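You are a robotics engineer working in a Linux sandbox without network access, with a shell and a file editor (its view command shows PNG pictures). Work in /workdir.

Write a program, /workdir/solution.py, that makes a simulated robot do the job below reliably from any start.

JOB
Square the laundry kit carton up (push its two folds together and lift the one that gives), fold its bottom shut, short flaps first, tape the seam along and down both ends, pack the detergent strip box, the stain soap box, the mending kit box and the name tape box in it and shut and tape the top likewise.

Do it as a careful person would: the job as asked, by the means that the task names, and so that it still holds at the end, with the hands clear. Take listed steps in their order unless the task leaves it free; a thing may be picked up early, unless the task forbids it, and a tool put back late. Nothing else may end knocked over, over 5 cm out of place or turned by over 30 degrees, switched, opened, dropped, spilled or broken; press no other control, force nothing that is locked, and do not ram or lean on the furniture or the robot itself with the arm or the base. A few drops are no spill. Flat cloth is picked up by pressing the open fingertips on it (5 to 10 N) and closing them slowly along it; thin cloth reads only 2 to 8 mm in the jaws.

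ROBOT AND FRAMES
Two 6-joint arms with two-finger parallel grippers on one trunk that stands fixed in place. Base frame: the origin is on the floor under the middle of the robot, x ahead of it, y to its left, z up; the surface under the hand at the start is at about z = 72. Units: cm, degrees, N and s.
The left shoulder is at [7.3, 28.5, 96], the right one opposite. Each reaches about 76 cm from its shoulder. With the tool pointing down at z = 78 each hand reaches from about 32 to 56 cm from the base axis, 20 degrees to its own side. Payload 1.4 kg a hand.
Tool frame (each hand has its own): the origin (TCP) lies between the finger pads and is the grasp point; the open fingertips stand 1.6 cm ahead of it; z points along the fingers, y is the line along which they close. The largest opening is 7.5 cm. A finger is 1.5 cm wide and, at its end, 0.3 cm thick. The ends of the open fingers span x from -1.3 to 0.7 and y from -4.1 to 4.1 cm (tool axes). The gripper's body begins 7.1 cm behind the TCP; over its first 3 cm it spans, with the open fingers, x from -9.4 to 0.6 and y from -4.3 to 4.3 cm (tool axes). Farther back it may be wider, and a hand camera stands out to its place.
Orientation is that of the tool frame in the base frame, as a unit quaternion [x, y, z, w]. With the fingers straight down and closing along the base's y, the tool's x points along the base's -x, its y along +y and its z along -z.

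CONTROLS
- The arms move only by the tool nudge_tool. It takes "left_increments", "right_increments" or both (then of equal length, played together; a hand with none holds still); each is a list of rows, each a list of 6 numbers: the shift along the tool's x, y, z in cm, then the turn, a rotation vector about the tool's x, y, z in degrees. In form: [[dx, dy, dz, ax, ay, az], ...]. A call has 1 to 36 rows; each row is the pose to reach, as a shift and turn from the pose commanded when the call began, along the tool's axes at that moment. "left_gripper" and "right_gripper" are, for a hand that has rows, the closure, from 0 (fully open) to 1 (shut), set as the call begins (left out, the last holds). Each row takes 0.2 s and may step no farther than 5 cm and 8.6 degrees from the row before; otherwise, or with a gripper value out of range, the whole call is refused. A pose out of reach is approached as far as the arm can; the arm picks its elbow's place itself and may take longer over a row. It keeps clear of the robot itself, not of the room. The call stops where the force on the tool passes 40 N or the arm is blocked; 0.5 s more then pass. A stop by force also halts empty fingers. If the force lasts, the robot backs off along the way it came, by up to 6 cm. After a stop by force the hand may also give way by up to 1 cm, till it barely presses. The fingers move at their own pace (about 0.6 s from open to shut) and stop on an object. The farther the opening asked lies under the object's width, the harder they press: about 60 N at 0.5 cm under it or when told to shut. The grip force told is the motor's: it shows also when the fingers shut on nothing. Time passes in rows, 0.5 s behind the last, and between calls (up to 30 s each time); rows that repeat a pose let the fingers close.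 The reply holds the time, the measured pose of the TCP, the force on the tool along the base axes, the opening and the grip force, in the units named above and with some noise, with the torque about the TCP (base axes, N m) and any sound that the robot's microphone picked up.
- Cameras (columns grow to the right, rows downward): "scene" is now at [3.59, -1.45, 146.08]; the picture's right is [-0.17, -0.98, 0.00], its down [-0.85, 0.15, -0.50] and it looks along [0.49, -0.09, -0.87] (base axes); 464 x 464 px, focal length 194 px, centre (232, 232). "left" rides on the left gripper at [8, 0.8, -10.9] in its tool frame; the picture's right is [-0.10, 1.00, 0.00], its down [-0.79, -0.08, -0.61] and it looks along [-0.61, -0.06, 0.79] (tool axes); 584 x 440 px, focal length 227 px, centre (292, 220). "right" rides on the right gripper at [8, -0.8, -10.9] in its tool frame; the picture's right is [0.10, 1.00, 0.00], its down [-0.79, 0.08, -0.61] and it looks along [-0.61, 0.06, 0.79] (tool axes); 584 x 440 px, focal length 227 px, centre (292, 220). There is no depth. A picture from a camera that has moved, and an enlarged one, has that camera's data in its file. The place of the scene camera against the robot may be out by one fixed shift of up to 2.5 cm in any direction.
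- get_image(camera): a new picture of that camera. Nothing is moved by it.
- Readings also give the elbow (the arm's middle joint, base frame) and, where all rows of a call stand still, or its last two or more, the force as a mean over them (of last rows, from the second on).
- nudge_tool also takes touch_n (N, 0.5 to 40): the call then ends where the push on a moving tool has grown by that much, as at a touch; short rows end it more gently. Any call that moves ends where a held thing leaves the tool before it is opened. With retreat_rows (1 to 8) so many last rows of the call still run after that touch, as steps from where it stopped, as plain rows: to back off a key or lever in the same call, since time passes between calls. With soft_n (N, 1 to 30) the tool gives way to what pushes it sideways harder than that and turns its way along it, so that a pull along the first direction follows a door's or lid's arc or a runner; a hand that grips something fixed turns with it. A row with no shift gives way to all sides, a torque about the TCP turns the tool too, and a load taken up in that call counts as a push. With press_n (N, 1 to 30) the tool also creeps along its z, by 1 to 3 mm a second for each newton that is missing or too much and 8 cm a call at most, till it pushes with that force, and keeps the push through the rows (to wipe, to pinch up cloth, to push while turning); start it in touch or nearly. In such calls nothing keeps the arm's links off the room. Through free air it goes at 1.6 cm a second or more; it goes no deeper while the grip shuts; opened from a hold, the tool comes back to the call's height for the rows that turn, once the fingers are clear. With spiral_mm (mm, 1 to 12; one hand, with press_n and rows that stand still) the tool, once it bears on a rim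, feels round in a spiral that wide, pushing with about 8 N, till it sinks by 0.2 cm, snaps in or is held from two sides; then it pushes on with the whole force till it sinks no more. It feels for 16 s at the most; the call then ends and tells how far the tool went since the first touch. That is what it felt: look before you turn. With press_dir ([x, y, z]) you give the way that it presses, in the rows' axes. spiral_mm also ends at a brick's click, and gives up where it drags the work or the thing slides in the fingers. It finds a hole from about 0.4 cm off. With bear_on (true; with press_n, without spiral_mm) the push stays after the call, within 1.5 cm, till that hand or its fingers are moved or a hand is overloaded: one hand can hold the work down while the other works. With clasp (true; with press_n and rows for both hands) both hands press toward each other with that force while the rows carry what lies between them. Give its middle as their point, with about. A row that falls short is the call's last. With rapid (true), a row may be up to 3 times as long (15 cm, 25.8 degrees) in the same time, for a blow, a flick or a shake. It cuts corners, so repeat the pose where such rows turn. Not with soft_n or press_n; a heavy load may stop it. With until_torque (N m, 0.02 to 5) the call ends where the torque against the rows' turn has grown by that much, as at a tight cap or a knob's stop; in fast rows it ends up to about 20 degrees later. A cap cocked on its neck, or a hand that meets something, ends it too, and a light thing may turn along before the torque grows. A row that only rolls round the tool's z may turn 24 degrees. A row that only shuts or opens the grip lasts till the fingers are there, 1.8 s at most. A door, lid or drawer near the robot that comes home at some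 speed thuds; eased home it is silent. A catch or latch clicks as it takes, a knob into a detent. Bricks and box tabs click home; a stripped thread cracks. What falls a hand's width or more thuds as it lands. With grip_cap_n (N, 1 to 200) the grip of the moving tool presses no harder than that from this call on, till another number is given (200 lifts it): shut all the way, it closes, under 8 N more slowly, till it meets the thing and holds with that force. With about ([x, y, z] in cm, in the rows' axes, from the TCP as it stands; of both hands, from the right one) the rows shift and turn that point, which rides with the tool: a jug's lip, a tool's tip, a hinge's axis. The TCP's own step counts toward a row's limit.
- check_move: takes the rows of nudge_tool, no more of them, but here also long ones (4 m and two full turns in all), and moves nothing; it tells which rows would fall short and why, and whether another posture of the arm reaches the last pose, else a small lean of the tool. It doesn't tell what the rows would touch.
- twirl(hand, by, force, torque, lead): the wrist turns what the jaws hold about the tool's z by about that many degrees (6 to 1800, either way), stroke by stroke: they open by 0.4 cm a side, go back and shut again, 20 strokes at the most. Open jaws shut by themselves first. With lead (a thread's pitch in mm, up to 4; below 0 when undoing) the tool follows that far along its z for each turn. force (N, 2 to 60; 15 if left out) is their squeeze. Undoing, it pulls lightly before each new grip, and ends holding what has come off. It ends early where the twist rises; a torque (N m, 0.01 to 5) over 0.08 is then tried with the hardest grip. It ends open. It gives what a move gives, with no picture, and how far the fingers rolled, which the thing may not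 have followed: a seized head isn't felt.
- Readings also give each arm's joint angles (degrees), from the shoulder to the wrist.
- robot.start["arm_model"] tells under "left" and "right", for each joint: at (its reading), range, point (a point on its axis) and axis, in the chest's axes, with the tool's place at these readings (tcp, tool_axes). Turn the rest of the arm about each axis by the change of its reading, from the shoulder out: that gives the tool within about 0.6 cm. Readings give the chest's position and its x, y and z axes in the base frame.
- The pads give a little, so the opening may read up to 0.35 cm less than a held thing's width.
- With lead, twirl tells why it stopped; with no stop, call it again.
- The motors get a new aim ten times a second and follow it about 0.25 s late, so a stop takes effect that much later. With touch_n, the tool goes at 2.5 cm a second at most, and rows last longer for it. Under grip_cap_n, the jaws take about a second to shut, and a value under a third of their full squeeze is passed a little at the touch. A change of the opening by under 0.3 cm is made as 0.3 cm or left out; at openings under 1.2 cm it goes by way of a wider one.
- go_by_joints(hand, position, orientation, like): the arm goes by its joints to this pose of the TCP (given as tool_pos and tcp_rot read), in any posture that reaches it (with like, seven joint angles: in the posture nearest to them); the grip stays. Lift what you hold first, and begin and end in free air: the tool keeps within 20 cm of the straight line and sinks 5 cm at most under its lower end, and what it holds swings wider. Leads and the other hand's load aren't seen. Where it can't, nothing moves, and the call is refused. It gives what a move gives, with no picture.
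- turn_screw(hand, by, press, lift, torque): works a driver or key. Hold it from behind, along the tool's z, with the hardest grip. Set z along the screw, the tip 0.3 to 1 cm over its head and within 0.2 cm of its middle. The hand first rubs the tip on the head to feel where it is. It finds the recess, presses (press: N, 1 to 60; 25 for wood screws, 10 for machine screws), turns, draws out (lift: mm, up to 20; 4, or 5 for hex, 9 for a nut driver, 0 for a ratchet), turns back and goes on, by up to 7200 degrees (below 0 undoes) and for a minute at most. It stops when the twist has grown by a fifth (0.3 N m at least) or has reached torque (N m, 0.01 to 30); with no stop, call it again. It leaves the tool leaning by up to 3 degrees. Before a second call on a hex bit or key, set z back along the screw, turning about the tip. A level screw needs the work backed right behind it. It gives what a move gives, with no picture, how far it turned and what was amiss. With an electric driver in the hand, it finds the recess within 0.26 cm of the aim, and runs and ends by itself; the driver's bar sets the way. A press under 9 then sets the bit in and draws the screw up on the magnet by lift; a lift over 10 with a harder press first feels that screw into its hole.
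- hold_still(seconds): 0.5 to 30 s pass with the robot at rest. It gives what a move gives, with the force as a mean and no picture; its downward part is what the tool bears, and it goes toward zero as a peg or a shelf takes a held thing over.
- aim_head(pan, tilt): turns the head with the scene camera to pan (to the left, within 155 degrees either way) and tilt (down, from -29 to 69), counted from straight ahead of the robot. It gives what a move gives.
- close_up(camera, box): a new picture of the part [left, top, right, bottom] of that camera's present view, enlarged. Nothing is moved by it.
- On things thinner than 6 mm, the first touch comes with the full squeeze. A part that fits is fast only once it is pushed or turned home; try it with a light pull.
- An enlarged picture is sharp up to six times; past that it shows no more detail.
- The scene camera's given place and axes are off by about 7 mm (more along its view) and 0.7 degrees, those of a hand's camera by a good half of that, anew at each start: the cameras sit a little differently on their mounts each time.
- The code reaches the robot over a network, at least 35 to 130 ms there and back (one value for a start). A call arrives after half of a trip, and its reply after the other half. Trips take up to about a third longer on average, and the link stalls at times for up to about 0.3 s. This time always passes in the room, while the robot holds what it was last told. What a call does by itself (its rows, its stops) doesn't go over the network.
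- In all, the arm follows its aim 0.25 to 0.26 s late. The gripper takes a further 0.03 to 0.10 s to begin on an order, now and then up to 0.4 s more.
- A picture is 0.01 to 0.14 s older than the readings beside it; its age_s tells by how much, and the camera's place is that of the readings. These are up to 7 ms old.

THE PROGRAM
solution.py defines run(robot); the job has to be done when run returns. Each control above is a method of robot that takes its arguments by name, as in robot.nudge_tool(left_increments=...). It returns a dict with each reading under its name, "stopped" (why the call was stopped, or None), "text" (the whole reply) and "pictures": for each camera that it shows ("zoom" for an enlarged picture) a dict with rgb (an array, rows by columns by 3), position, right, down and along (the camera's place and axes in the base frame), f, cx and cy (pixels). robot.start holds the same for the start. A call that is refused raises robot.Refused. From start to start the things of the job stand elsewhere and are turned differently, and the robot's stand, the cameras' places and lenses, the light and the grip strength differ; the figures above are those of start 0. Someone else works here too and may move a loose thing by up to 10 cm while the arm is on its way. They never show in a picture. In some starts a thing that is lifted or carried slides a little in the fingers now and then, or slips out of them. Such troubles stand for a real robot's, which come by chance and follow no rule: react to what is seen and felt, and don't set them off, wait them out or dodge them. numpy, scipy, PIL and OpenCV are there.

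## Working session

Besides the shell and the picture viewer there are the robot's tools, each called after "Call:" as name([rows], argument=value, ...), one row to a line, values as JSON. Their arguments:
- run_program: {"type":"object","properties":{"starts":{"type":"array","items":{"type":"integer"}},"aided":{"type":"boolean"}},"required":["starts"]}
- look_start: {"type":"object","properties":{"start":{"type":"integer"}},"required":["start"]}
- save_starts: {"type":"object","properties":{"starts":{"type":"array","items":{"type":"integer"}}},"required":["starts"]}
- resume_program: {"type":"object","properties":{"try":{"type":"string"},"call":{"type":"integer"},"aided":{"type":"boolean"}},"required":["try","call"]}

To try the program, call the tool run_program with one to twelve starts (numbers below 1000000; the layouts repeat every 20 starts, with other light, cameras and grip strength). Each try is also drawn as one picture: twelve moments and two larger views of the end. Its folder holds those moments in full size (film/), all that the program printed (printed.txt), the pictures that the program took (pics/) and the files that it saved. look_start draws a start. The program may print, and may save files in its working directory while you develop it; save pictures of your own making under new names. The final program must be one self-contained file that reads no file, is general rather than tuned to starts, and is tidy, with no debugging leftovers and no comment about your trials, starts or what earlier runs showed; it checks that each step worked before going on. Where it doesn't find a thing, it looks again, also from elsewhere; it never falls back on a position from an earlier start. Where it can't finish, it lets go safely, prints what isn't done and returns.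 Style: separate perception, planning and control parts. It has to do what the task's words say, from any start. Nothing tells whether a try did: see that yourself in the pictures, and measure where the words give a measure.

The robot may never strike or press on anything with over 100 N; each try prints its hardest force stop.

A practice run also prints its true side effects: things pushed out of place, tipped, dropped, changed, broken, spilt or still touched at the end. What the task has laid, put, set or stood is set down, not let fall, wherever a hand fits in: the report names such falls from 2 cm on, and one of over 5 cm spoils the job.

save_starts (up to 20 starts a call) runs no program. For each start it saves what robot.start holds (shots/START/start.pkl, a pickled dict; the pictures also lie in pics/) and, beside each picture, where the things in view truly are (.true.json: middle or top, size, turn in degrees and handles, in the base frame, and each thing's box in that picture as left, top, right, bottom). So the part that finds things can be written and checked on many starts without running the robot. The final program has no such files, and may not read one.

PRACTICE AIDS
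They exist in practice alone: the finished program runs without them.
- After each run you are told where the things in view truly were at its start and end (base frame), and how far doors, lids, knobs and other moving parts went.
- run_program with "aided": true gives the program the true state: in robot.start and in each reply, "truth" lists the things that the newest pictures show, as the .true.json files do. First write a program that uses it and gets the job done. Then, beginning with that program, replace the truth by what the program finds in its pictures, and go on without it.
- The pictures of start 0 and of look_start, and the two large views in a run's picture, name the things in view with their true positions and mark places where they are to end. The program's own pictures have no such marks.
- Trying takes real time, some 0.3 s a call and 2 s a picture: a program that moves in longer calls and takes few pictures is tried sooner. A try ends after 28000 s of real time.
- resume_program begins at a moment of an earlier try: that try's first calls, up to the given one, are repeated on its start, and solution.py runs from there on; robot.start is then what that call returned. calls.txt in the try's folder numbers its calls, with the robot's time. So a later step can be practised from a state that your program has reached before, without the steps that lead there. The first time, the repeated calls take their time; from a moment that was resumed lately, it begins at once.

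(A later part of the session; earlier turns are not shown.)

```bash
cd /workdir; cat lib/a_geo.py lib/b_shapes.py lib/d_room.py
```

```text
import itertools
import math
import re

import cv2
import numpy as np
from scipy.spatial.transform import Rotation

# ======================================================================================
# Geometry (cm, degrees; a pose is a 4 x 4 matrix)
# ======================================================================================

X, Y, Z = np.eye(3)


def unit(v):
    v = np.asarray(v, float)
    return v / np.linalg.norm(v, axis=-1, keepdims=True)


def sin(degrees):
    return math.sin(math.radians(degrees))


def cos(degrees):
    return math.cos(math.radians(degrees))


def wrapped(degrees, period=360.0):
    return (degrees + period / 2) % period - period / 2


def spun(vector):
    """Rotation matrix of a rotation vector."""
    return cv2.Rodrigues(np.radians(np.asarray(vector, float)))[0]


def rot(axis, degrees):
    return spun(np.asarray(axis, float) * degrees)


def rotvec(R):
    return Rotation.from_matrix(R).as_rotvec(degrees=True)


def squared(R):
    """The rotation nearest to a matrix."""
    u, _, vt = np.linalg.svd(R)
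    return u @ vt


def pose(R=None, p=(0, 0, 0)):
    T = np.eye(4)
    if R is not None:
        T[:3, :3] = R
    T[:3, 3] = p
    return T


def level(x, y, yaw, z):
    return pose(rot(Z, yaw), (x, y, z))


def heading(v):
    return math.degrees(math.atan2(v[1], v[0]))


def inv(T):
    return pose(T[:3, :3].T, -T[:3, :3].T @ T[:3, 3])


def apply(T, points):
    return np.asarray(points, float) @ T[:3, :3].T + T[:3, 3]


def shifted(T, v):
    return pose(T[:3, :3], T[:3, 3] + np.asarray(v, float))


def turned(T, axis, degrees, about):
    R, about = rot(axis, degrees), np.asarray(about, float)
    return pose(R, about - R @ about) @ T


def between(A, B, s):
    return pose(A[:3, :3] @ spun(rotvec(A[:3, :3].T @ B[:3, :3]) * s), A[:3, 3] * (1 - s) + B[:3, 3] * s)


def gap(A, B):
    """Distance and angle between two poses."""
    turn = (np.sum(A[:3, :3] * B[:3, :3]) - 1) / 2
    return float(np.linalg.norm(A[:3, 3] - B[:3, 3])), math.degrees(math.acos(min(1.0, max(-1.0, turn))))


# ======================================================================================
# The robot's shape and kinematics
# ======================================================================================

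TIP = np.array([-0.3, 0, 1.6])
OPEN = 7.5
FINGER = np.array([[-0.3, 0.2, 1.1, 0.5], [-0.5, 0.5, -1.2, 1.0], [-2.6, 0.7, -2.8, 1.0], [-0.6, 0.9, -4.2, 1.3],
                   [-5.0, 1.0, -5.3, 1.3], [-8.3, 1.2, -7.2, 1.4], [-0.6, 1.2, -6.8, 1.4]])
PALM = np.array([[-1.8, 2.2, -8.8, 2.3], [-1.8, -2.2, -8.8, 2.3], [-7.0, 2.2, -8.8, 2.3], [-7.0, -2.2, -8.8, 2.3],
                 [-4.4, 0, -12.5, 3.2], [-4.4, 0, -17.0, 3.6], [1.5, 0, -12.6, 1.0], [5.0, 0, -12.4, 1.0],
                 [8.7, 0, -12.0, 1.7]])
SHUT = np.vstack([np.linspace([x0, y0 * side, 1.6], [x1, y1 * side, -7.1], 18)
                  for side in (1, -1) for x0, x1, y0, y1 in ((0.7, 0.6, 0.3, 2.0), (-1.0, -9.4, 0.3, 2.8))])
FINGER_ENDS = 8
HAND_BALLS = 2 * len(FINGER) + len(PALM)


def hand_balls(opening):
    """Balls (x, y, z, radius) that fill the hand, the fingers' ends first."""
    finger = FINGER + [0, opening / 2, 0, 0]
    return np.vstack([np.stack([finger, finger * [1, -1, 1, 1]], 1).reshape(-1, 4), PALM])


def limbs(balls):
    """An arm's balls in convex groups; the first three are what its own camera sees of it."""
    return [balls[0:14:2], balls[1:14:2], balls[14:20], balls[20:23], balls[[19, 23, 24, 25]], balls[25:30], balls[29:32]]


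def placed(T, balls):
    centres = balls[:, :3] @ np.swapaxes(T[..., :3, :3], -1, -2) + T[..., None, :3, 3]
    return np.concatenate([centres, np.broadcast_to(balls[:, 3:], centres.shape[:-1] + (1,))], -1)


def tool_down(yaw=0.0, lean=0.0, tilt=0.0):
    """Tool axes pointing down, the fingers leant forward and tilted to the left, then turned by yaw."""
    return rot(Z, yaw) @ rot(X, tilt) @ rot(Y, 180 - lean)


def leant(yaw, lean, toward):
    """Tool axes pointing down and turned by yaw, the fingers then leant toward a heading."""
    return rot(rot(Z, toward) @ Y, -lean) @ tool_down(yaw)


def bulge(R, toward, height):
    """How far the shut fingers stand out beyond their tip, toward a wall that rises `height` above the tip."""
    points = (SHUT - TIP) @ R.T
    return float((points[points[:, 2] <= max(height, 1.0)] @ toward).max())


def tip_at(R, p, tip=TIP):
    return pose(R, np.asarray(p, float) - R @ tip)


class Kinematics:
    """One arm in the base frame: yaw, three pitches, wrist yaw and roll. Takes arrays of postures and poses."""
    USED = [0, 1, 3, 4, 5, 6]
    STRAIGHT = np.array([0.0, 0.0, 90.0, 0.0, 90.0, 0.0])
    STRETCHED = 37.5  # the elbow's least angle
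    STIFFNESS = np.array([3.5, 4.5, 4.5, 0.28, 0.27, 0.13])  # N m per degree

    def __init__(self, model, chest):
        self.range = np.array(model['range'], float)[self.USED]
        self.range[2, 0] = self.STRETCHED
        self.anchor(np.array(model['at'])[self.USED], np.array(model['point'])[self.USED] + chest,
                    unit([model['axis'][i] for i in self.USED]),
                    pose(squared(np.array(model['tool_axes']).T), np.array(model['tcp']) + chest))
        self.anchor(self.STRAIGHT, *self.chain(self.STRAIGHT))
        p, a = self.points, self.axes
        self.base, self.shoulder = p[0, :2], np.array([p[1, 0] - p[0, 0], p[1, 2]])
        self.upper, self.fore = (np.linalg.norm((p[i + 1] - p[i])[::2]) for i in (1, 2))
        self.fore_rise = math.atan2(p[3, 2] - p[2, 2], p[3, 0] - p[2, 0])
        self.wrist = p[4, 0] - p[3, 0]
        self.wrist_in_tool = apply(inv(self.home), [p[4, 0], p[3, 1], p[3, 2]])
        self.signs = np.sign([a[0, 2], a[4, 2], a[5, 0]])
        shoulder, elbow, wrist = (np.array([p[i, 0], p[0, 1], p[i, 2]]) for i in (1, 2, 3))
        root = np.array([elbow[0], elbow[1], wrist[2]])
        self.links = [(3, np.array([[*(wrist + self.wrist * X + 5.5 * Z), 3.6], [*(wrist + 2 * X + 2 * Z), 3.8]])),
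                      (2, np.array([[*(wrist + (root - wrist) * s), r]
                                    for s, r in ((0, 4.0), (0.25, 4.6), (0.5, 5.4), (0.75, 6.0), (1, 6.8))])),
                      (1, np.array([[*elbow, 7.2], [*((elbow + shoulder) / 2), 5.5]]))]

    def anchor(self, at, points, axes, home):
        self.at, self.points, self.axes, self.home = at, points, axes, home
        self.skew = np.array([np.cross(np.eye(3), axis) for axis in axes])

    def motions(self, q):
        """How each link has moved from the anchor posture."""
        a = np.radians(np.asarray(q, float) - self.at)[..., None, None]
        R = np.eye(3) + np.sin(a) * self.skew + (1 - np.cos(a)) * (self.skew @ self.skew)
        M = np.zeros(R.shape[:-2] + (4, 4))
        M[..., :3, :3], M[..., :3, 3], M[..., 3, 3] = R, self.points - (R @ self.points[..., None])[..., 0], 1
        for i in range(1, 6):
            M[..., i, :, :] = M[..., i - 1, :, :] @ M[..., i, :, :]
        return M

    def chain(self, q):
        """A point on each joint's axis, the axes and the tool's pose in one posture."""
        M = self.motions(q)
        points = (M[:, :3, :3] @ self.points[..., None])[..., 0] + M[:, :3, 3]
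        return points, (M[:, :3, :3] @ self.axes[..., None])[..., 0], M[5] @ self.home

    def forward(self, q):
        return self.motions(q)[..., 5, :, :] @ self.home

    def solve(self, T, farthest=np.inf):
        """Joint angles (elbow up, limits ignored); not a number where a pose is out of reach."""
        T = np.asarray(T, float)
        w = T[..., :3, :3] @ self.wrist_in_tool + T[..., :3, 3]
        dx, dy = w[..., 0] - self.base[0], w[..., 1] - self.base[1]
        yaw = np.arctan2(dy, dx)
        c, s = np.cos(yaw), np.sin(yaw)
        (xa, xb, xc), (za, zb, zc) = ((c * T[..., 0, i] + s * T[..., 1, i], c * T[..., 1, i] - s * T[..., 0, i],
                                       T[..., 2, i]) for i in (0, 2))
        pitch, side = np.arctan2(-zc, za), np.arcsin(np.clip(zb, -1, 1))
        cp, sp = np.cos(pitch), np.sin(pitch)
        roll = np.arctan2(xb * np.cos(side) - (xa * cp - xc * sp) * np.sin(side), -(xa * sp + xc * cp))
        r, h = np.hypot(dx, dy) - self.wrist * cp - self.shoulder[0], w[..., 2] + self.wrist * sp - self.shoulder[1]
        d = np.minimum(np.hypot(r, h), farthest)
        r, h = r * d / np.hypot(r, h), h * d / np.hypot(r, h)
        with np.errstate(invalid='ignore'):
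            lift = np.arctan2(h, r) + np.arccos((self.upper ** 2 + d * d - self.fore ** 2) / (2 * self.upper * d))
            lift = (lift + np.pi / 2) % (2 * np.pi) - np.pi / 2
            shoulder = np.pi / 2 - lift
            elbow = self.fore_rise - np.arctan2(h - self.upper * np.sin(lift), r - self.upper * np.cos(lift)) - shoulder
            bend = (pitch - shoulder - elbow + np.pi) % (2 * np.pi) - np.pi
        a, b, c = self.signs
        return self.STRAIGHT + np.degrees(np.stack([a * yaw, shoulder, elbow, bend, b * side, c * roll], -1))

    def margin(self, q):
        """Degrees left to the nearest joint limit."""
        return np.nan_to_num(np.minimum(q - self.range[:, 0], self.range[:, 1] - q).min(-1), nan=-180.0)

    def reachable(self, T):
        """Poses, each replaced by one near it if it lies beyond the arm's limits."""
        points = self.chain([0, 0, self.range[2, 0] + 1, 0, 90, 0])[0]
        q = np.clip(self.solve(T, np.linalg.norm((points[3] - points[1])[::2])), self.range[:, 0] + 1, self.range[:, 1] - 1)
        return np.where(((self.margin(self.solve(T)) > 1) | np.isnan(q).any(-1))[..., None, None], T, self.forward(np.nan_to_num(q)))

    def balls(self, q, opening=0.0, load=None):
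        """Balls that fill the hand, the arm and what it holds."""
        M = self.motions(np.nan_to_num(q))
        tool = M[..., 5, :, :] @ self.home
        parts = [placed(tool, hand_balls(opening))] + [placed(M[..., i, :, :], balls) for i, balls in self.links]
        return np.concatenate(parts + ([] if load is None else [placed(tool, load)]), -2)

    def straining(self, T, force, point=TIP):
        """The pose to command so that the soft arm stands at T and pushes with a force at a point of the tool."""
        q = self.solve(T)
        if np.isnan(q).any():
            return T
        points, axes, tool = self.chain(q)
        torques = np.cross(axes, apply(T, point) - points) @ np.asarray(force, float) / 100
        return self.forward(q + torques / self.STIFFNESS) @ inv(tool) @ T


# ======================================================================================
# The things of the job, as models made of boxes
# ======================================================================================

BOARD_Z = 72.9
HALF = np.array([11.36, 7.86])    # half the carton's outer length and width
PLY, WALL, FLAP = 0.18, 5.05, 7.7  # half the card's thickness, half a wall's height, a flap's length
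CORNERS = np.array(list(itertools.product((-1, 1), repeat=3)))


class Shape:
    """A thing with named parameters, the first three of which are its place and turn on the board."""
    COLOURS = ()
    SPACING = 1.2

    def __init__(self, x, y, yaw, **others):
        self.values = dict(x=x, y=y, yaw=yaw, **others)

    def __getitem__(self, name):
        return self.values[name]

    def changed(self, **values):
        twin = object.__new__(type(self))
        twin.__dict__.update(self.__dict__, values={**self.values, **values})
        return twin

    @property
    def foot(self):
        return level(self['x'], self['y'], self['yaw'], BOARD_Z)

    def parts(self):
        """The poses and half sizes of its boxes."""
        raise NotImplementedError

    def corners(self):
        T, half = self.parts()
        return ((CORNERS * half[:, None]) @ np.swapaxes(T[:, :3, :3], 1, 2) + T[:, None, :3, 3]).reshape(-1, 3)

    def rings(self):
        """Round outlines: (part, height over the part's middle, radius); the part's box lies within the rims among them."""
        return []

    def bounds(self):
        """The pose and half sizes of an upright box round it."""
        corners = apply(inv(self.foot), self.corners())
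        low, high = corners.min(0), corners.max(0)
        return self.foot @ pose(p=(low + high) / 2), (high - low) / 2


class Board(Shape):
    """The black face of the work board; x points away from the robot."""
    COLOURS = ('dark',)
    SPACING = 2.5

    def parts(self):
        return (self.foot @ pose(p=[0, 0, -0.01]))[None], np.array([[16.5, 43.5, 0.01]])


class Carton(Shape):
    """The carton. Its own x runs along the seams and its z along the tube, from the lower flaps to the upper ones.

    `stance` is 'lying' (on a long wall), 'stilts' (on its open lower flaps) or 'upright' (on the shut ones).
    `spread` is the angle between its walls; a flap's angle is 0 when open and 90 when shut."""
    name, COLOURS = 'carton', ('card',)
    UPPER, LOWER = ('short+', 'long+', 'short-', 'long-'), ('foot short+', 'foot long+', 'foot short-', 'foot long-')

    def __init__(self, x, y, yaw, stance, **angles):
        super().__init__(x, y, yaw, **{'spread': 90.0, **dict.fromkeys(self.UPPER + self.LOWER, 0.0), **angles})
        self.stance = stance

    @property
    def frame(self):
        if self.stance == 'lying':
            return self.foot @ pose(rot(X, 90), [0, 0, 7.5 * sin(self['spread']) + 2 * PLY])
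        return shifted(self.foot, Z * (WALL + (FLAP if self.stance == 'stilts' else PLY)))

    @property
    def limp(self):
        """Whether it stands with no shut flaps to keep it square; it then yields toward a greater spread."""
        return self.stance == 'stilts' and min(self['short+'], self['short-']) < 80

    @property
    def rim(self):
        """The height of the upper long flaps' hinges over the board."""
        return self.frame[2, 3] + WALL - BOARD_Z

    def parts(self):
        c, s = cos(self['spread']), sin(self['spread'])
        middle = np.array([[11, 0, 0], [-7.5 * c, 7.5 * s, 0], [-11, 0, 0], [7.5 * c, -7.5 * s, 0]])
        out = np.array([[s, c, 0], [0, 1, 0], [-s, -c, 0], [0, -1, 0]])
        along, middle, up = np.cross(out, Z), middle + PLY * out, np.tile(Z, (4, 1))
        T = np.tile(np.eye(4), (3, 4, 1, 1))
        T[0, :, :3] = np.stack([along, out, up, middle], -1)
        for i, (names, end) in enumerate(((self.UPPER, 1), (self.LOWER, -1)), 1):
            angle = np.radians([self[name] for name in names])[:, None]
            way = end * up * np.cos(angle) - out * np.sin(angle)
            hinge = middle + end * up * np.array([[WALL - 0.4], [WALL]] * 2)
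            T[i, :, :3] = np.stack([along, np.cross(way, along), way, hinge + way * FLAP / 2], -1)
        half = [[7.6, PLY, WALL], [11.1, PLY, WALL]] * 2 + [[7.2, PLY, FLAP / 2], [10.7, PLY, FLAP / 2]] * 4
        return self.frame @ T.reshape(-1, 4, 4), np.array(half)


class Packet(Shape):
    """One of the small boxes; x runs along it, and `up` tells which of its length, width and height points up."""
    SPACING = 0.6
    KINDS = {'detergent strip box': ((12.0, 5.5, 2.8), 'teal'), 'stain soap box': ((8.5, 5.2, 3.0), 'yellow'),
             'mending kit box': ((8.0, 5.0, 2.2), 'red'), 'name tape box': ((9.0, 3.4, 2.4), 'blue')}

    def __init__(self, x, y, yaw, name, up=2):
        super().__init__(x, y, yaw)
        size, colour = self.KINDS[name]
        self.name, self.up, self.half, self.COLOURS = name, up, np.append(np.delete(size, up), size[up]) / 2, (colour,)

    def parts(self):
        return shifted(self.foot, Z * self.half[2])[None], self.half[None]


class Gun(Shape):
    """The tape gun, placed by its roll. Its own x points from the handle to the roller and its z away from its steel plate.

    `up` is the direction, along its own axes, that points up; it belongs on its plate, but may come to rest otherwise."""
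    name, COLOURS = 'tape gun', ('red', 'amber')
    SPACING = 0.8
    STANCES = FLAT, FLIPPED, ON_BACK, ON_BELLY = (0, 0, 1), (0, 0, -1), (0.375, -0.927, 0), (0.115, 0.993, 0)
    MIDDLE = 2.9
    ROLLER = np.array([10.7, -6.0, MIDDLE])
    HANDLE = np.array([-12.35, -2.6, MIDDLE])
    HULL = np.vstack([HANDLE + CORNERS * [6.4, 1.15, 1.3]] +
                     [[[x + r * cos(a), y + r * sin(a), z] for a in range(0, 360, 15) for z in (0, 5.5)]
                      for x, y, r in ((0, 0, 5.45), (*ROLLER[:2], 1.2))])
    BALLS = np.array([[-17.5, -2.6, 2.9, 1.7], [-14, -2.6, 2.9, 1.7], [-10.5, -2.6, 2.9, 1.7], [-6, -3.5, 1, 2.2],
                      [10.7, -6, 1.5, 1.6], [10.7, -6, 4.3, 1.6], [5, -4, 1.2, 2.5], [5, -4, 4.3, 2.0], [9.5, -3, 2.9, 2]] +
                     [[3 * cos(a), 3 * sin(a), 2.9, 3.4] for a in range(0, 360, 60)])

    def __init__(self, x, y, yaw, up=FLAT):
        super().__init__(x, y, yaw)
        self.up = up

    @property
    def frame(self):
        up = unit(self.up)
        ahead = unit(X - up * up[0])
        R = np.array([ahead, np.cross(up, ahead), up])
        return self.foot @ pose(R, [*(-self.MIDDLE * R[:2, 2]), -(self.HULL @ up).min()])

    def parts(self):
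        T = self.frame @ np.array([pose(p=self.HANDLE), pose(p=[0, 0, self.MIDDLE]), pose(p=self.ROLLER)])
        return T, np.array([[6.4, 1.15, 1.3], [3.9, 3.9, 2.4], [0.8, 0.8, 2.4]])

    def rings(self):
        return [(1, 2.45, 5.45), (1, -2.45, 5.45), (1, 2.5, 3.8)]

    def balls(self):
        return placed(self.frame, self.BALLS)


# ======================================================================================
# Planning: free space and routes
# ======================================================================================

class Block:
    """An obstacle: a box with a pose and half sizes."""

    def __init__(self, T, half):
        self.T, self.back, self.half = T, inv(T), np.asarray(half, float)

    def distance(self, balls):
        d = np.abs(apply(self.back, balls[..., :3])) - self.half
        outside = np.sqrt((np.maximum(d, 0) ** 2).sum(-1))
        return (outside + np.minimum(d.max(-1), 0) - balls[..., 3]).min(-1)


class Cluster:
    """An obstacle made of balls."""

    def __init__(self, balls):
        self.balls = balls

    def distance(self, balls):
        p, q = balls[..., :3], self.balls[:, :3]
        d = np.sqrt(np.maximum((p * p).sum(-1)[..., None] + (q * q).sum(-1) - 2 * p @ q.T, 0))
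        return ((d - self.balls[:, 3]).min(-1) - balls[..., 3]).min(-1)


def apart(a, b):
    """The least distance between two sets of balls, posture by posture."""
    d = np.linalg.norm(a[..., :, None, :3] - b[..., None, :, :3], axis=-1)
    return (d - a[..., :, None, 3] - b[..., None, :, 3]).min((-1, -2))


PLATFORM = Block(pose(p=[3.25, 0, 86.9]), [12.5, 42.0, 3.0])
MAST = Block(pose(p=[0, 0, 120]), [4, 4, 31])


def fences(board, margin=0.0):
    """The arms stay over the board: clear of the walls off its ends and of what stands behind it."""
    slope = pose(rot(Y, 17), [19.5, 0, 0]) @ pose(p=[20, 0, 10])
    return [Block(board @ pose(p=[0, 106, 30]), [150, 50 + margin, 100]), Block(board @ pose(p=[0, -106, 30]), [150, 50 + margin, 100]),
            Block(board @ slope, [20, 34, 18])]


def room(kin, q, opening=0.0, avoid=(), touch=(), load=None):
    """For postures, the least of: cm to any obstacle, and fifths of the degrees to a joint limit or to the wrist's dead point.

    The fingers' ends and the load may meet the board and what is named in `touch`."""
    balls = kin.balls(q, opening, load)
    bulk = balls[..., FINGER_ENDS:balls.shape[-2] - (0 if load is None else len(load)), :]
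    limits = np.minimum(kin.margin(q), 70 - np.abs(np.nan_to_num(q)[..., 4] - kin.STRAIGHT[4]))
    least = np.minimum(limits / 5, (bulk[..., 2] - bulk[..., 3]).min(-1) - BOARD_Z + 1)
    least = np.minimum(least, Cluster(np.array([[*kin.base, z, 6.0] for z in (92, 96)])).distance(balls[..., :HAND_BALLS + 4, :]))
    for obstacle in (PLATFORM, MAST, *avoid):
        least = np.minimum(least, obstacle.distance(balls))
    for obstacle in touch:
        least = np.minimum(least, obstacle.distance(bulk) + 1)
    return least


def route(kin, start, goal, opening, avoid, load=None, over=None, wanted=3.0):
    """Postures through which an arm gets from start to goal in straight lines of its joints, and the room left.

    A load is kept near the point `over`, where it could be fetched if it slipped."""
    ends = room(kin, np.array([start, goal]), opening, avoid, load=load)
    reach = np.array([0.7, 0.6, 0.5, 0.35, 0.35, 0.2])

    def rate(ways, steps):
        s = np.linspace(0, 1, steps + 1)[1:, None]
        q = np.concatenate([ways[:, i, None] * (1 - s) + ways[:, i + 1, None] * s for i in range(ways.shape[1] - 1)], 1)
        away = [np.linalg.norm((q - end) * reach, axis=-1) for end in (start, goal)]
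        needed = np.minimum(wanted, np.minimum(*(e - 0.3 + 0.25 * np.maximum(d - 3, 0) for e, d in zip(ends, away))))
        lack = (needed - room(kin, q, opening, avoid, load=load)).max(1)
        legs = np.linalg.norm(np.diff(ways, axis=1) * reach, axis=-1)
        if over is not None:
            astray = np.linalg.norm((placed(kin.forward(q), load)[..., :3].mean(-2) - over) * (1, 1, 0.4), axis=-1)
            legs = legs * (1 + (astray.reshape(*legs.shape, steps) ** 2).mean(-1) / 60)
        return lack, legs.sum(1)

    best = straight = np.linspace(start, goal, 4)
    (lack,), (length,) = rate(best[None], 10)
    if lack <= 0 and over is None:
        return best[::3], wanted
    chance = np.random.default_rng(0)
    for spread in (0.5, 1.0, 1.0, 1.6, 0, 0) if over is None else (0.5, 1.0, 1.0, 0.6, 0.6, 0.3, 0.3, 0):
        ways = np.tile(best, (60, 1, 1))
        if spread and (lack > 0 or over is not None):
            shake = (chance.normal(size=(60, 1, 6)) + chance.normal(size=(60, 2, 6)) * 0.6) * [14, 16, 16, 20, 14, 22]
            ways[:, 1:3] = np.clip(best[1:3] + shake * spread, kin.range[:, 0] + 16, kin.range[:, 1] - 16)
        else:
            ways += (straight - best) * chance.uniform(size=ways.shape) ** 3
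        lacks, lengths = rate(ways, 10)
        costs = np.maximum(lacks, 0) * (60 if over is None else 300) + lengths
        i = np.argmin(costs)
        if costs[i] < max(lack, 0) * (60 if over is None else 300) + length:
            best, lack, length = ways[i], lacks[i], lengths[i]
    return best, wanted - max(lack, 0)


def variants(*axes):
    """All combinations of some lists of values, each with a cost that grows with how late its values are listed."""
    return [(0.2 * sum(i for i, _ in combination), tuple(value for _, value in combination))
            for combination in itertools.product(*map(enumerate, axes))]


def choose(kin, options, poses_of, opening=0.0, avoid=(), touch=(), load=None, enough=4.0):
    """Options (cost, choice) with their merit and postures, best first; merit is the room left less the cost."""
    q = kin.solve(np.array([poses_of(*choice) for _, choice in options]))
    merit = np.full(len(options), -99.0)
    able = kin.margin(q).min(1) > -10
    if able.any():
        merit[able] = np.minimum(room(kin, q[able], opening, avoid, touch, load).min(1), enough)
    order = np.argsort(np.array([cost for cost, _ in options]) - merit)
    return [(merit[i] - options[i][0], merit[i], options[i][1], q[i]) for i in order]


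def choose_pair(kins, ranked, opening=0.0, keep=14):
    """Of both hands' ranked options, the two that leave the most room, also to each other."""
    heads = [[(merit, left, choice, kin.balls(q, opening)) for merit, left, choice, q in options[:keep]]
             for kin, options in zip(kins, ranked)]
    pairs = []
    for a, b in itertools.product(*heads):
        free = apart(a[3], b[3]).min() - 0.5
        pairs.append((min(a[0], b[0], free) + 0.2 * (a[0] + b[0]), min(a[1], b[1], free), a[2], b[2]))
    return max(pairs, key=lambda pair: pair[0])[1:]


def vantages(kin, mount, lens, points, avoid, near=22.0, far=42.0, steep=60.0):
    """Postures from which a hand's camera sees some points, and how good each is; `lens` is a view of that camera."""
    chance, n = np.random.default_rng(1), 9000
    azimuth, roll = chance.uniform(0, 2 * np.pi, (2, n, 1))
    rise, distance = np.radians(chance.uniform(30, 89, (n, 1))), chance.uniform(near, far, (n, 1))
    ray = np.hstack([np.cos(azimuth) * np.cos(rise), np.sin(azimuth) * np.cos(rise), -np.sin(rise)])
    side = unit(np.cross(ray, Z))
    side = side * np.cos(roll) + np.cross(ray, side) * np.sin(roll)
    T = np.tile(np.eye(4), (n, 1, 1))
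    T[:, :3, :3] = np.stack([np.cross(side, ray), side, ray], -1) @ Rotation.from_rotvec(Y * chance.uniform(0.2, 0.45, (n, 1))).as_matrix()
    T[:, :3, 3] = points.mean(0) - ray * distance - T[:, :3, :3] @ mount[:3, 3]
    q = kin.solve(T)
    able = np.flatnonzero(kin.margin(q) > 10)
    able = able[room(kin, q[able], OPEN, avoid) > 2] if len(able) else able
    seen = np.array([np.mean(lens.look_up(lens.clear, lens.project(points, eye)) *
                             ~hidden(eye[:3, 3], points, PLATFORM.T[None], PLATFORM.half[None] + 1)) for eye in T[able] @ mount])
    merit = 10 * seen - 0.05 * np.abs(np.degrees(rise[able, 0]) - steep) - 0.04 * distance[able, 0]
    return q[able], merit + (np.minimum(room(kin, q[able], OPEN, avoid), 4.5) if len(able) else 0)
```

```bash
cd /workdir; cat lib/e_ctl.py lib/f_cell.py
```

```text
# ======================================================================================
# Control
# ======================================================================================

class Failed(Exception):
    """A step could not be done."""


class Upset(Failed):
    """A step has to be begun afresh: a thing was moved, has slipped or was in the way."""


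class Refusal(Upset):
    """The robot did not take a call."""


class Arm:
    """One arm's state. Its poses are the true ones: `offsets` is what its joints stand off their readings."""

    def __init__(self, side, start):
        self.side, self.way = side, 1 if side == 'left' else -1
        self.kin = Kinematics(start['arm_model'][side], np.array(start['chest position']))
        self.offsets, self.busy, self.astray = np.zeros(6), False, False
        self.held, self.hold, self.load = None, None, None  # the thing as it lay, the hand's pose on it, balls that fill it
        self.read(start)
        self.aim = self.pose.copy()
        self.mount = inv(self.pose) @ camera_pose(start['pictures'][side])

    def offset(self, T, sign):
        q = self.kin.solve(T)
        moved = self.kin.forward(np.nan_to_num(q) + sign * self.offsets)
        return np.where(np.isnan(q).any(-1)[..., None, None], T, moved)

    def calibrate(self, offsets, mount):
        aim, now = self.offset(np.array([self.aim, self.pose]), -1)
        self.kin.range = self.kin.range + offsets[:, None]
        self.offsets, self.q, self.mount = self.offsets + offsets, self.q + offsets, self.mount @ mount
        self.aim, self.pose = self.offset(np.array([aim, now]), 1)

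    def read(self, reply):
        s = self.side
        self.pose = self.offset(pose(Rotation.from_quat(reply[s + '_tcp_rot']).as_matrix(), reply[s + '_tool_pos']), 1)
        self.force = np.array(reply[s + '_wrist_force'], float)
        self.width = reply[s + '_width']
        self.q = np.array(reply[s + '_joint angles'])[Kinematics.USED] + self.offsets

    @property
    def tip(self):
        return apply(self.pose, TIP)

    def balls(self):
        return self.kin.balls(self.q, self.width, self.load)


class Rig:
    """The robot, commanded by absolute poses."""

    def __init__(self, robot):
        self.robot = robot
        self.left, self.right = Arm('left', robot.start), Arm('right', robot.start)
        self.arms = {'left': self.left, 'right': self.right}
        self.reply = robot.start
        self.heard = []

    def other(self, side):
        return self.right if side == 'left' else self.left

    def call(self, name, **arguments):
        try:
            reply = getattr(self.robot, name)(**arguments)
        except self.robot.Refused as refusal:
            raise Refusal(f'a call was refused ({refusal})') from None
        if 'left_tool_pos' in reply:
            self.reply = reply
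            for arm in self.arms.values():
                arm.read(reply)
        if reply.get('heard'):
            self.heard.append(str(reply['heard']))
        return reply

    def jump(self, side, aim):
        """Send an arm in free air to a near pose by its joints; False if that is refused."""
        arm = self.arms[side]
        told = arm.offset(aim, -1)
        try:
            self.call('go_by_joints', hand=side, position=told[:3, 3].tolist(),
                      orientation=Rotation.from_matrix(told[:3, :3]).as_quat().tolist(), like=self.reply[side + '_joint angles'])
        except Refusal:
            return False
        arm.aim, arm.astray = aim, False
        return True

    def settle(self, side):
        """After a stop, tell an arm in free air its aim afresh, so that the steps that follow count from a known pose."""
        arm = self.arms[side]
        if arm.astray or (arm.load is None and gap(arm.aim, arm.pose)[0] > 2.2):
            if not self.jump(side, arm.kin.reachable(shifted(arm.pose, 0.5 * Z))):
                arm.aim = arm.pose.copy()

    def wait(self, seconds):
        self.call('hold_still', seconds=seconds)

    def move(self, left=None, right=None, speed=15.0, spin=35.0, grip=None, hold=0, **options):
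        """Run the hands through their waypoints together; returns why it stopped early, or None."""
        paths = {side: [self.arms[side].aim, *self.arms[side].kin.reachable(np.reshape(way, (-1, 4, 4)))]
                 for side, way in (('left', left), ('right', right)) if way is not None}
        legs = max(len(path) for path in paths.values())
        paths = {side: path + [path[-1]] * (legs - len(path)) for side, path in paths.items()}
        rows = {side: [] for side in paths}
        for i in range(1, legs):
            gaps = [gap(path[i - 1], path[i]) for path in paths.values()]
            n = max(1, math.ceil(max(max(d / min(0.2 * speed, 4.5), a / min(0.2 * spin, 8.0)) for d, a in gaps) - 1e-6))
            for side, path in paths.items():
                rows[side] += [between(path[i - 1], path[i], (k + 1) / n) for k in range(n)]
        rows = {side: way + [way[-1]] * hold for side, way in rows.items()}
        total = len(next(iter(rows.values())))
        size = math.ceil(total / math.ceil(total / 36))
        for first in range(0, total, size):
            why = self.play({side: way[first:first + size] for side, way in rows.items()}, grip or {}, options)
            if why:
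                return why
        return None

    def reach(self, **arguments):
        """A move that has to get through."""
        if self.move(**arguments):
            raise Upset('an arm was held up')

    def play(self, rows, grip, options):
        arguments = dict(options)
        for side, way in rows.items():
            told = self.arms[side].offset(np.array([self.arms[side].aim] + way), -1)
            for i in range(1, len(told)):
                excess = max(np.divide(gap(told[i - 1], told[i]), (4.9, 8.5)))
                if excess > 1:
                    told[i] = between(told[i - 1], told[i], 1 / excess)
                    way[i - 1] = self.arms[side].offset(told[i], 1)
            steps = inv(told[0]) @ told[1:]
            arguments[side + '_increments'] = np.hstack([steps[:, :3, 3], rotvec(steps[:, :3, :3])]).round(3).tolist()
            if side in grip:
                arguments[side + '_gripper'] = float(np.clip(1 - grip[side] / OPEN, 0, 1))
        reply = self.call('nudge_tool', **arguments)
        short = [key for key in reply if 'out of reach' in key]
        if short:
            self.wait(0.6)
        for side, way in rows.items():
            arm = self.arms[side]
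            if any(side in key for key in short):
                arm.aim, arm.astray = arm.pose.copy(), True
            elif reply['stopped']:
                arm.aim, arm.astray = self.aim_after_stop(arm, [arm.aim] + way, reply['stopped']), True
            else:
                arm.aim = way[-1]
        for arm in self.arms.values():
            gone = f'({arm.side} hand): the held thing left' in str(reply['stopped'])
            if arm.load is not None and (gone or arm.width < 1.0):
                arm.load = None
                raise Upset(f'the {arm.held.name} has slipped out of the fingers')
        return reply['stopped'] or (str(reply[short[0]]) if short else None)

    @staticmethod
    def aim_after_stop(arm, rows, why):
        """After a touch the command lies on the rows, as far along as the tool got; else it lies at the tool."""
        if "on the row's line" not in why:
            return arm.pose.copy()
        last = min(int(re.search(r'row (\d+)', why).group(1)), len(rows) - 1)
        near = [between(rows[i], rows[i + 1], s) for i in range(max(0, last - 4), last) for s in np.linspace(0, 1, 21)]
        return min(near, key=lambda T: np.hypot(*np.multiply(gap(T, arm.pose), (1, 0.1))))

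    def servo(self, left=None, right=None, tries=3, within=0.3, limit=22.0, sideways=False, **options):
        """Bring the soft arms to poses by adding their present lag to the command; True when they got there."""
        goals = {side: T for side, T in (('left', left), ('right', right)) if T is not None}
        for _ in range(tries):
            aims = {}
            for side, T in goals.items():
                arm = self.arms[side]
                lag = arm.aim[:3, 3] - arm.pose[:3, 3]
                if sideways:
                    lag[2] = np.clip(lag[2], -0.8, 1.2)
                aims[side] = pose(arm.aim[:3, :3] @ arm.pose[:3, :3].T @ T[:3, :3], T[:3, 3] + lag)
            if self.move(**aims, **options):
                return False
            misses = [self.arms[side].tip - apply(T, TIP) for side, T in goals.items()]
            if max(np.linalg.norm(miss[:2] if sideways else miss) for miss in misses) < within:
                return True
            if max(np.linalg.norm(self.arms[side].force) for side in goals) > limit:
                break
        return False

    def march(self, left=None, right=None, limit=16.0):
        """Push through waypoints one by one, making up for the arms' lag; False if that took too much force."""
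        ways = {side: way for side, way in (('left', left), ('right', right)) if way is not None}
        for goals in zip(*ways.values()):
            self.servo(**dict(zip(ways, goals)), tries=2, within=0.6, limit=limit, sideways=True, speed=4)
            if self.reply['stopped'] or max(np.linalg.norm(self.arms[side].force) for side in ways) > limit:
                return False
        return True

    def follow(self, side, postures, goal, **options):
        """Move one arm along straight lines of its joints to a pose."""
        kin, way = self.arms[side].kin, []
        for a, b in zip(postures, postures[1:]):
            way += list(kin.forward(np.linspace(a, b, int(np.abs(b - a).max() / 5.5) + 2)[1:]))
        return self.move(**{side: way[:-1] + [goal]}, **{'speed': 22, 'spin': 42, **options})


# ======================================================================================
# The work cell: where things are, looking at them and moving among them
# ======================================================================================

class Cell(Rig):
    """The robot together with what it knows of its surroundings."""

    def __init__(self, robot):
        super().__init__(robot)
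        self.board, self.carton, self.gun, self.packets = None, None, None, {}
        self.margin, self.upsets = 4.0, 0
        self.scene_error = np.zeros(6)
        self.lenses = {'scene': View(robot.start['pictures']['scene'])}
        for side, arm in self.arms.items():
            far_off = shifted(arm.pose, 200 * Z)
            own = limbs(arm.balls() + [0, 0, 200, 0])[:3]
            self.lenses[side] = View(robot.start['pictures'][side], own, far_off @ arm.mount)

    # ---- planning

    def loose(self, but=()):
        return [thing for thing in (self.carton, self.gun, *self.packets.values())
                if thing is not None and not any(thing is skipped for skipped in but)]

    def obstacles(self, but=()):
        return fences(self.board.foot, self.margin) + [
            Cluster(thing.balls()) if isinstance(thing, Gun) else Block(*thing.bounds())
            for thing in self.loose(but)]

    def ranked(self, side, options, way, opening=0.0, but=(), touch=(), avoid=(), load=None):
        arm, chance = self.arms[side], np.random.default_rng(self.upsets)
        options = [(cost + 0.5 * self.upsets * chance.uniform(), choice) for cost, choice in options]
        return choose(arm.kin, options, way, opening, self.obstacles(but) + list(avoid), touch, arm.load if load is None else load)

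    def plan(self, side, options, way, least=-0.5, **limits):
        """The option for which the poses `way(*option)` leave one arm the most room."""
        _, left, choice, _ = self.ranked(side, options, way, **limits)[0]
        if left < least:
            raise Failed(f'the {side} arm has no room for its next move')
        return choice

    def rank_both(self, left, right, opening=0.0, **limits):
        """The room left and the best options for two arms at once; each is given as (options, way)."""
        ranked = [self.ranked(side, *task, opening=opening, **limits) for side, task in (('left', left), ('right', right))]
        return choose_pair([self.left.kin, self.right.kin], ranked, opening)

    def plan_both(self, left, right, least=-0.5, **limits):
        left, *choices = self.rank_both(left, right, **limits)
        if left < least:
            raise Failed('the arms have no room for their next move')
        return choices

    # ---- moving

    def go(self, side, goal, opening=None, but=(), **options):
        """Take one hand to a pose through free air."""
        arm = self.arms[side]
        opening = opening if arm.load is None else None
        width = arm.width if opening is None else max(opening, arm.width)
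        for _ in range(4):
            self.settle(side)
            start, end = arm.kin.solve(arm.aim), arm.kin.solve(goal)
            if arm.kin.margin(end) < -3:
                raise Failed(f'the {side} hand cannot reach where it is needed')
            avoid = self.obstacles(but) + [Block(self.board.foot, [60, 60, 0.01]), Cluster(self.other(side).balls())]
            over = apply(self.board.foot, [0, -25, 0]) if arm.load is not None and isinstance(arm.held, Gun) else None
            postures, left = route(arm.kin, arm.q if np.isnan(start).any() else start, end, width, avoid, arm.load, over)
            needed = arm.kin.balls(np.linspace(arm.q, end, 5), width, arm.load)
            if (left < 0.5 or avoid[-1].distance(needed[-1]) < 1) and self.make_way(self.other(side).side, needed):
                continue
            why = self.follow(side, postures, goal, grip=None if opening is None else {side: opening}, **options)
            if not why:
                return
            if 'other' not in why or not self.make_way(self.other(side).side, needed, 10):
                if self.move(**{side: shifted(arm.pose, 3 * Z)}, speed=8):
                    self.get_free(side)
        raise Upset(f'the {side} arm is blocked')

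    def get_free(self, side):
        """Take an arm that cannot go on to a near posture with more room."""
        arm = self.arms[side]
        q = arm.q + np.random.default_rng(self.upsets).normal(size=(600, 6)) * [8, 8, 10, 12, 14, 10]
        free = room(arm.kin, q, arm.width, self.obstacles() + [Cluster(self.other(side).balls())], load=arm.load)
        sinking = np.maximum(arm.pose[2, 3] - arm.kin.forward(q)[:, 2, 3], 0)
        for i in np.argsort(0.03 * np.abs(q - arm.q).sum(1) + sinking - np.minimum(free, 4))[:6]:
            if self.jump(side, arm.kin.forward(q[i])):
                return

    def go_both(self, left, right, opening=None, **options):
        """Take both hands to their poses, together if the straight ways are free."""
        goals = {'left': left, 'right': right}
        for side in goals:
            self.settle(side)
        ways = {side: np.linspace(arm.kin.solve(arm.aim), arm.kin.solve(goals[side]), 24) for side, arm in self.arms.items()}
        balls = {side: arm.kin.balls(ways[side], OPEN, arm.load) for side, arm in self.arms.items()}
        rooms = [room(arm.kin, ways[side], OPEN, self.obstacles(), load=arm.load) for side, arm in self.arms.items()]
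        if all(r.min() > min(2.5, r[0] - 0.3, r[-1] - 0.3) for r in rooms + [apart(balls['left'], balls['right']) - 1]):
            n = max(2, int(max(np.abs(way[-1] - way[0]).max() for way in ways.values()) / 5.5) + 2)
            rows = {side: list(arm.kin.forward(np.linspace(ways[side][0], ways[side][-1], n)[1:-1])) + [goals[side]]
                    for side, arm in self.arms.items()}
            grip = {side: opening for side, arm in self.arms.items() if opening is not None and arm.load is None}
            if not self.move(**rows, **{'speed': 22, 'spin': 42, 'grip': grip, **options}):
                return
        first = max(self.arms, key=lambda side: apart(balls[side][-1], self.other(side).balls()))
        for side in (first, self.other(first).side):
            self.go(side, goals[side], opening, **options)

    def make_way(self, side, balls, wanted=5.0):
        """Move an idle arm off the space that the other one needs; True if it moved."""
        arm, needed = self.arms[side], Cluster(np.reshape(balls, (-1, 4)))
        if arm.busy or needed.distance(arm.balls()) > wanted - 1:
            return False
        self.settle(side)
        chance = np.random.default_rng(2)
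        q = chance.uniform([-60, -45, 50, 10, 55, -60], [60, 30, 135, 78, 125, 60], (1500, 6))
        q[:, 0] += arm.kin.STRAIGHT[0] + 20 * arm.way * -arm.kin.signs[0]
        avoid = self.obstacles() + [Cluster(self.other(side).balls())]
        free = room(arm.kin, q, arm.width, avoid, load=arm.load)
        able = (free > 2) & (np.abs(arm.kin.solve(arm.kin.forward(q)) - q).max(1) < 1) & (arm.kin.forward(q)[:, 2, 3] < 125)
        q, free = q[able], free[able]
        if not len(q):
            return False
        merit = np.minimum(needed.distance(arm.kin.balls(q, arm.width, arm.load)), wanted + 2) + np.minimum(free, 4)
        best = q[np.argmax(merit - 0.02 * np.abs(q - arm.q).sum(1))]
        return not self.follow(side, route(arm.kin, arm.q, best, arm.width, avoid, arm.load)[0], arm.kin.forward(best))

    # ---- looking

    def view_of(self, camera, picture):
        robot = []
        for side, arm in self.arms.items():
            balls = arm.balls()
            robot += limbs(balls)[:3 if side == camera else None] + ([] if arm.load is None else [balls[-len(arm.load):]])
        if camera == 'scene':
            view = View(picture, robot, corrected(camera_pose(picture), self.scene_error))
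        else:
            view = View(picture, robot, self.arms[camera].pose @ self.arms[camera].mount)
            view.posture = self.arms[camera].q
        view.camera = camera
        return view

    def view(self, camera):
        return self.view_of(camera, self.call('get_image', camera=camera)['pictures'][camera])

    def overview(self, points, spare=6.0):
        """The part of the scene camera's picture round some points, enlarged; None if they lie outside it."""
        lens = self.lenses['scene']
        pixels = lens.project(points, corrected(lens.T, self.scene_error))
        low, high = pixels.min(0), pixels.max(0)
        half = min(max((high - low).max() / 2 + spare * lens.scale(points.mean(0)), 45), lens.size.min() / 2)
        middle = np.clip((low + high) / 2, half, lens.size - half)
        if np.abs(middle - (low + high) / 2).max() > half:
            return None
        box = [int(n) for n in (*(middle - half), *(middle + half))]
        return self.view_of('scene', self.call('close_up', camera='scene', box=box)['pictures']['zoom'])

    def glance(self, shape, spare=6.0):
        """Views of a shape from where the cameras are now."""
        views, (T, half) = [self.overview(shape.corners(), spare)], shape.bounds()
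        points = apply(T, np.vstack([CORNERS, 0.5 * CORNERS]) * half)
        for side, arm in self.arms.items():
            lens = self.lenses[side]
            if lens.look_up(lens.clear, lens.project(points, arm.pose @ arm.mount)).mean() > 0.25:
                views.append(self.view(side))
        return [view for view in views if view is not None]

    def vantage(self, side, points, unlike=(), avoid=(), **where):
        """A pose from which a hand sees the points, near its present one and unlike the given postures."""
        arm = self.arms[side]
        q, merit = vantages(arm.kin, arm.mount, self.lenses[side], points, self.obstacles() + list(avoid), **where)
        if not len(q):
            return None
        merit -= 0.004 * np.abs(q - arm.q).sum(1)
        for taken in unlike:
            merit -= 4 * np.exp(-np.sum(((q - taken) / [22, 30, 30, 30, 22, 45]) ** 2, 1))
        return arm.kin.forward(q[np.argmax(merit)])

    def look_from(self, side, points, **where):
        other = self.other(side)
        T = self.vantage(side, points, avoid=[Cluster(other.balls() + [0, 0, 0, 1])], **where)
        if T is None:
            self.make_way(other.side, np.column_stack([points + 15 * Z, np.full(len(points), 10)]))
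            T = self.vantage(side, points, avoid=[Cluster(other.balls())], **where)
        if T is not None:
            self.go(side, T, OPEN, hold=2)
        return self.view(side)

    def back_off(self, shape, elsewhere=False):
        """Take both hands to where they see a shape and do not hide it from the scene camera."""
        T, half = shape.bounds()
        points, eye = apply(T, CORNERS * (half + [2, 2, 0])), self.lenses['scene'].T[:3, 3]
        sight = Cluster(np.array([[*(T[:3, 3] * (1 - s) + eye * s), 9 * (1 - s)] for s in np.linspace(0.15, 0.8, 8)]))
        goals, avoid = {}, [sight]
        for side in ('right', 'left'):
            arm = self.arms[side]
            goal = self.vantage(side, points, [arm.q] * elsewhere, avoid, near=30, far=52, steep=45)
            goals[side] = arm.aim if goal is None else goal
            avoid.append(Cluster(arm.kin.balls(arm.kin.solve(goals[side]), OPEN) + [0, 0, 0, 1]))
        self.go_both(**goals, hold=2)
        if min(self.left.width, self.right.width) < OPEN - 0.5:
            self.move(self.left.aim, self.right.aim, grip={side: OPEN for side, arm in self.arms.items() if arm.load is None}, hold=2)

    def watch(self, shape, elsewhere=False):
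        self.back_off(shape, elsewhere)
        return self.glance(shape, 10)

    def confirm(self, thing):
        """Look once more just before touching a thing, in case someone has moved it."""
        views, others = self.glance(thing, 12), self.loose([thing])
        here = quality(thing, views, 0.7, others)
        if here < 0.75:
            found = search(search(thing, views, 11, 25, thing.SPACING * 1.3, others=others)[0], views, 1.5, 6, 0.5, others=others)[0]
            there = quality(found, views, 0.7, others)
            print('  confirm', thing.name, round(here, 2), round(there, 2), np.round(gap(found.foot, thing.foot), 1), len(views))
            if gap(found.foot, thing.foot)[0] > 2 and there > max(here + 0.12, 0.5):
                thing.values.update(found.values)
                raise Upset(f'the {thing.name} has been moved')

    def patch(self, x, y, half_x, half_y, height=0.0):
        """Points over a part of the board."""
        return apply(self.board.foot, [[x + i * half_x, y + j * half_y, height] for i in (-1, 0, 1) for j in (-1, 0, 1)])

    def find_carton(self, expected, span=5.0, turn=12.0, instead=(), **doubts):
        """Look at the carton, from more places if need be, and fit it as expected or in another stance; returns the views."""
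        self.carton, views, guesses = expected, [], [expected, *instead]
        if expected.limp:
            guesses[1:1], doubts = [expected.changed(spread=spread) for spread in (100, 112)], {**doubts, 'spread': 6}
        for attempt in range(3):
            views += self.watch(expected, elsewhere=attempt > 0)
            fits = []
            for guess in guesses:
                fits.append(fitted(guess, views, span + 5 * attempt, turn + 15 * attempt, self.loose([expected]), **doubts))
                if fits[-1][1] > 0.72:
                    break
            found, rating = max(fits, key=lambda fit: fit[1])
            if rating > 0.5:
                self.carton = found
                return views
        raise Failed('the carton is not seen as it should be')

    # ---- the first survey

    def survey(self):
        """Find the board and the things on it, and calibrate the arms and cameras on them."""
        views = [self.view_of(camera, picture) for camera, picture in self.robot.start['pictures'].items()]
        carton = search(Carton(36, -12, 70, 'lying', spread=2), views, (22, 16), 50, 3, 2.5)[0]
        carton = search(carton, views, 4, 8, 1.5, 2)[0]
        board = search(Board(carton['x'], carton['y'], carton['yaw'] - 90), views, (8, 0), 24, 2, 2, [carton])[0]
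        self.board, self.carton = board, Carton(carton['x'], carton['y'], carton['yaw'], 'stilts')
        self.gun = Gun(*apply(board.foot, [3, -33, 0])[:2], board['yaw'])
        views = []
        for side, places in (('right', ((0, 0, 14, 20), (0, 0, 12, 18), (0, 6, 14, 18), (0, -8, 14, 16), (0, -26, 15, 18))),
                             ('left', ((0, 0, 14, 20), (0, 0, 12, 18), (0, -3, 14, 18), (0, 12, 14, 16), (2, 30, 16, 16)))):
            for place in places:
                if side == 'right' and not views:
                    self.make_way('left', np.column_stack([self.patch(-6, -6, 8, 10, 25), np.full(9, 8)]))
                taken = [view.posture for view in views if view.camera == side]
                views.append(self.look_from(side, self.patch(*place), unlike=taken, near=28, far=48))
        self.board, self.carton = self.calibrate(board, carton, views)
        self.margin = 0.0
        self.back_off(self.carton)
        self.calibrate_scene()
        self.gun = None
        views.append(self.view('scene'))
        self.gun = self.find(Gun(*apply(self.board.foot, [3, -30, 0])[:2], self.board['yaw']), 'right', (12, 14), 45, views)
        for name in Packet.KINDS:
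            guess = Packet(*apply(self.board.foot, [3, 30, 0])[:2], self.board['yaw'], name)
            self.packets[name] = self.find(guess, 'left', (22, 18), 90, views[-3:])

    def find(self, guess, side, span, turn, views):
        """Find a thing in some views or, failing that, in fresh ones of one hand."""
        others = [thing for thing in self.loose() if thing.COLOURS != guess.COLOURS]
        found, best = guess, 0.0
        for attempt in range(4):
            fit, rating = fitted(guess, views, span, turn, others)
            if rating > best:
                found, best = fit, rating
            if best > 0.5 or (attempt and best > 0.35):
                return found
            wide = guess.foot @ pose(p=[0, 0, 1]), np.append(np.broadcast_to(span, 2) * 0.7, 1)
            points = apply(wide[0], CORNERS * wide[1]) if attempt % 2 or best < 0.2 else found.corners()
            taken = [view.posture for view in views if view.camera == side]
            views = views[-2:] + [self.look_from(side, points, unlike=taken, near=24, far=44)]
        raise Failed(f'the {guess.name} is not found')

    def calibrate(self, board, carton, views):
        """Fit the joints' offsets, the cameras' mounts, the board and the carton to many views at once."""
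        place = dict(x=5, y=5, yaw=8)
        spreads = np.tile([1.2, 1.5, 1.5, 3, 2, 2, 0.25, 0.25, 0.25, 0.3, 0.3, 0.3], 2)
        for _ in range(2):
            carton = search(carton, views, 12, 20, 2, 2)[0]
        board = search(board, views, (6, 8), 10, 1.5, 2, [carton])[0]
        for slack, reaches in ((4, (24, 20, 16, 12, 9, 6, 4)), (1, (12, 8, 6, 4, 3)), (1, (5, 3, 2, 2))):
            if slack == 1:
                aside = apply(inv(board.foot), carton.foot[:3, 3])[1]
                centred = dict(zip('xy', apply(board.foot, [0, aside, 0])))
                board = search(board.changed(**centred), views, (0, 5), 0, 0.5, 0.5, [carton])[0]
            for view in views:
                points, axes, _ = self.arms[view.camera].kin.chain(view.posture)
                view.coupling = np.zeros((6, 24))
                own = view.coupling[:, :12] if view.camera == 'left' else view.coupling[:, 12:]
                own[:3, :6], own[3:, :6] = np.radians(np.cross(axes, view.T[:3, 3] - points)).T, axes.T
                own[:3, 6:9] = own[3:, 9:] = view.T[:3, :3]
                view.doubt = np.array([0.1, 0.1, 0.1, 0.25, 0.25, 0.25]) * slack
            (board, carton), common, _ = refine([board, carton], [place, place], views, reaches, common=spreads)
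            for arm, own in zip((self.left, self.right), common.reshape(2, 12)):
                arm.calibrate(own[:6], pose(spun(own[9:]), own[6:9]))
                for view in views:
                    if view.camera == arm.side:
                        view.posture = view.posture + own[:6]
                        view.T = arm.kin.forward(view.posture) @ arm.mount
            spreads = spreads * 0.4
        for view in views:
            view.doubt = View.DOUBT
        return board, carton

    def calibrate_scene(self):
        """Find how far the scene camera is off, from where it sees the board and the flat carton."""
        view = self.overview(self.carton.corners(), 25)
        seen = search(search(self.carton, [view], 6, 4, 1.2, 1.5)[0], [view], 1.2, 2, 0.4, 0.8)[0]
        guess = np.append(self.carton.foot[:3, 3] - seen.foot[:3, 3], [0, 0, 0])
        view.doubt = np.array([1.5, 1.5, 1.5, 0.7, 0.7, 0.7])
        self.scene_error = refine([self.board, self.carton], [{}, {}], [view], (10, 8, 6, 4, 3, 2), errors=guess)[2][0]
```

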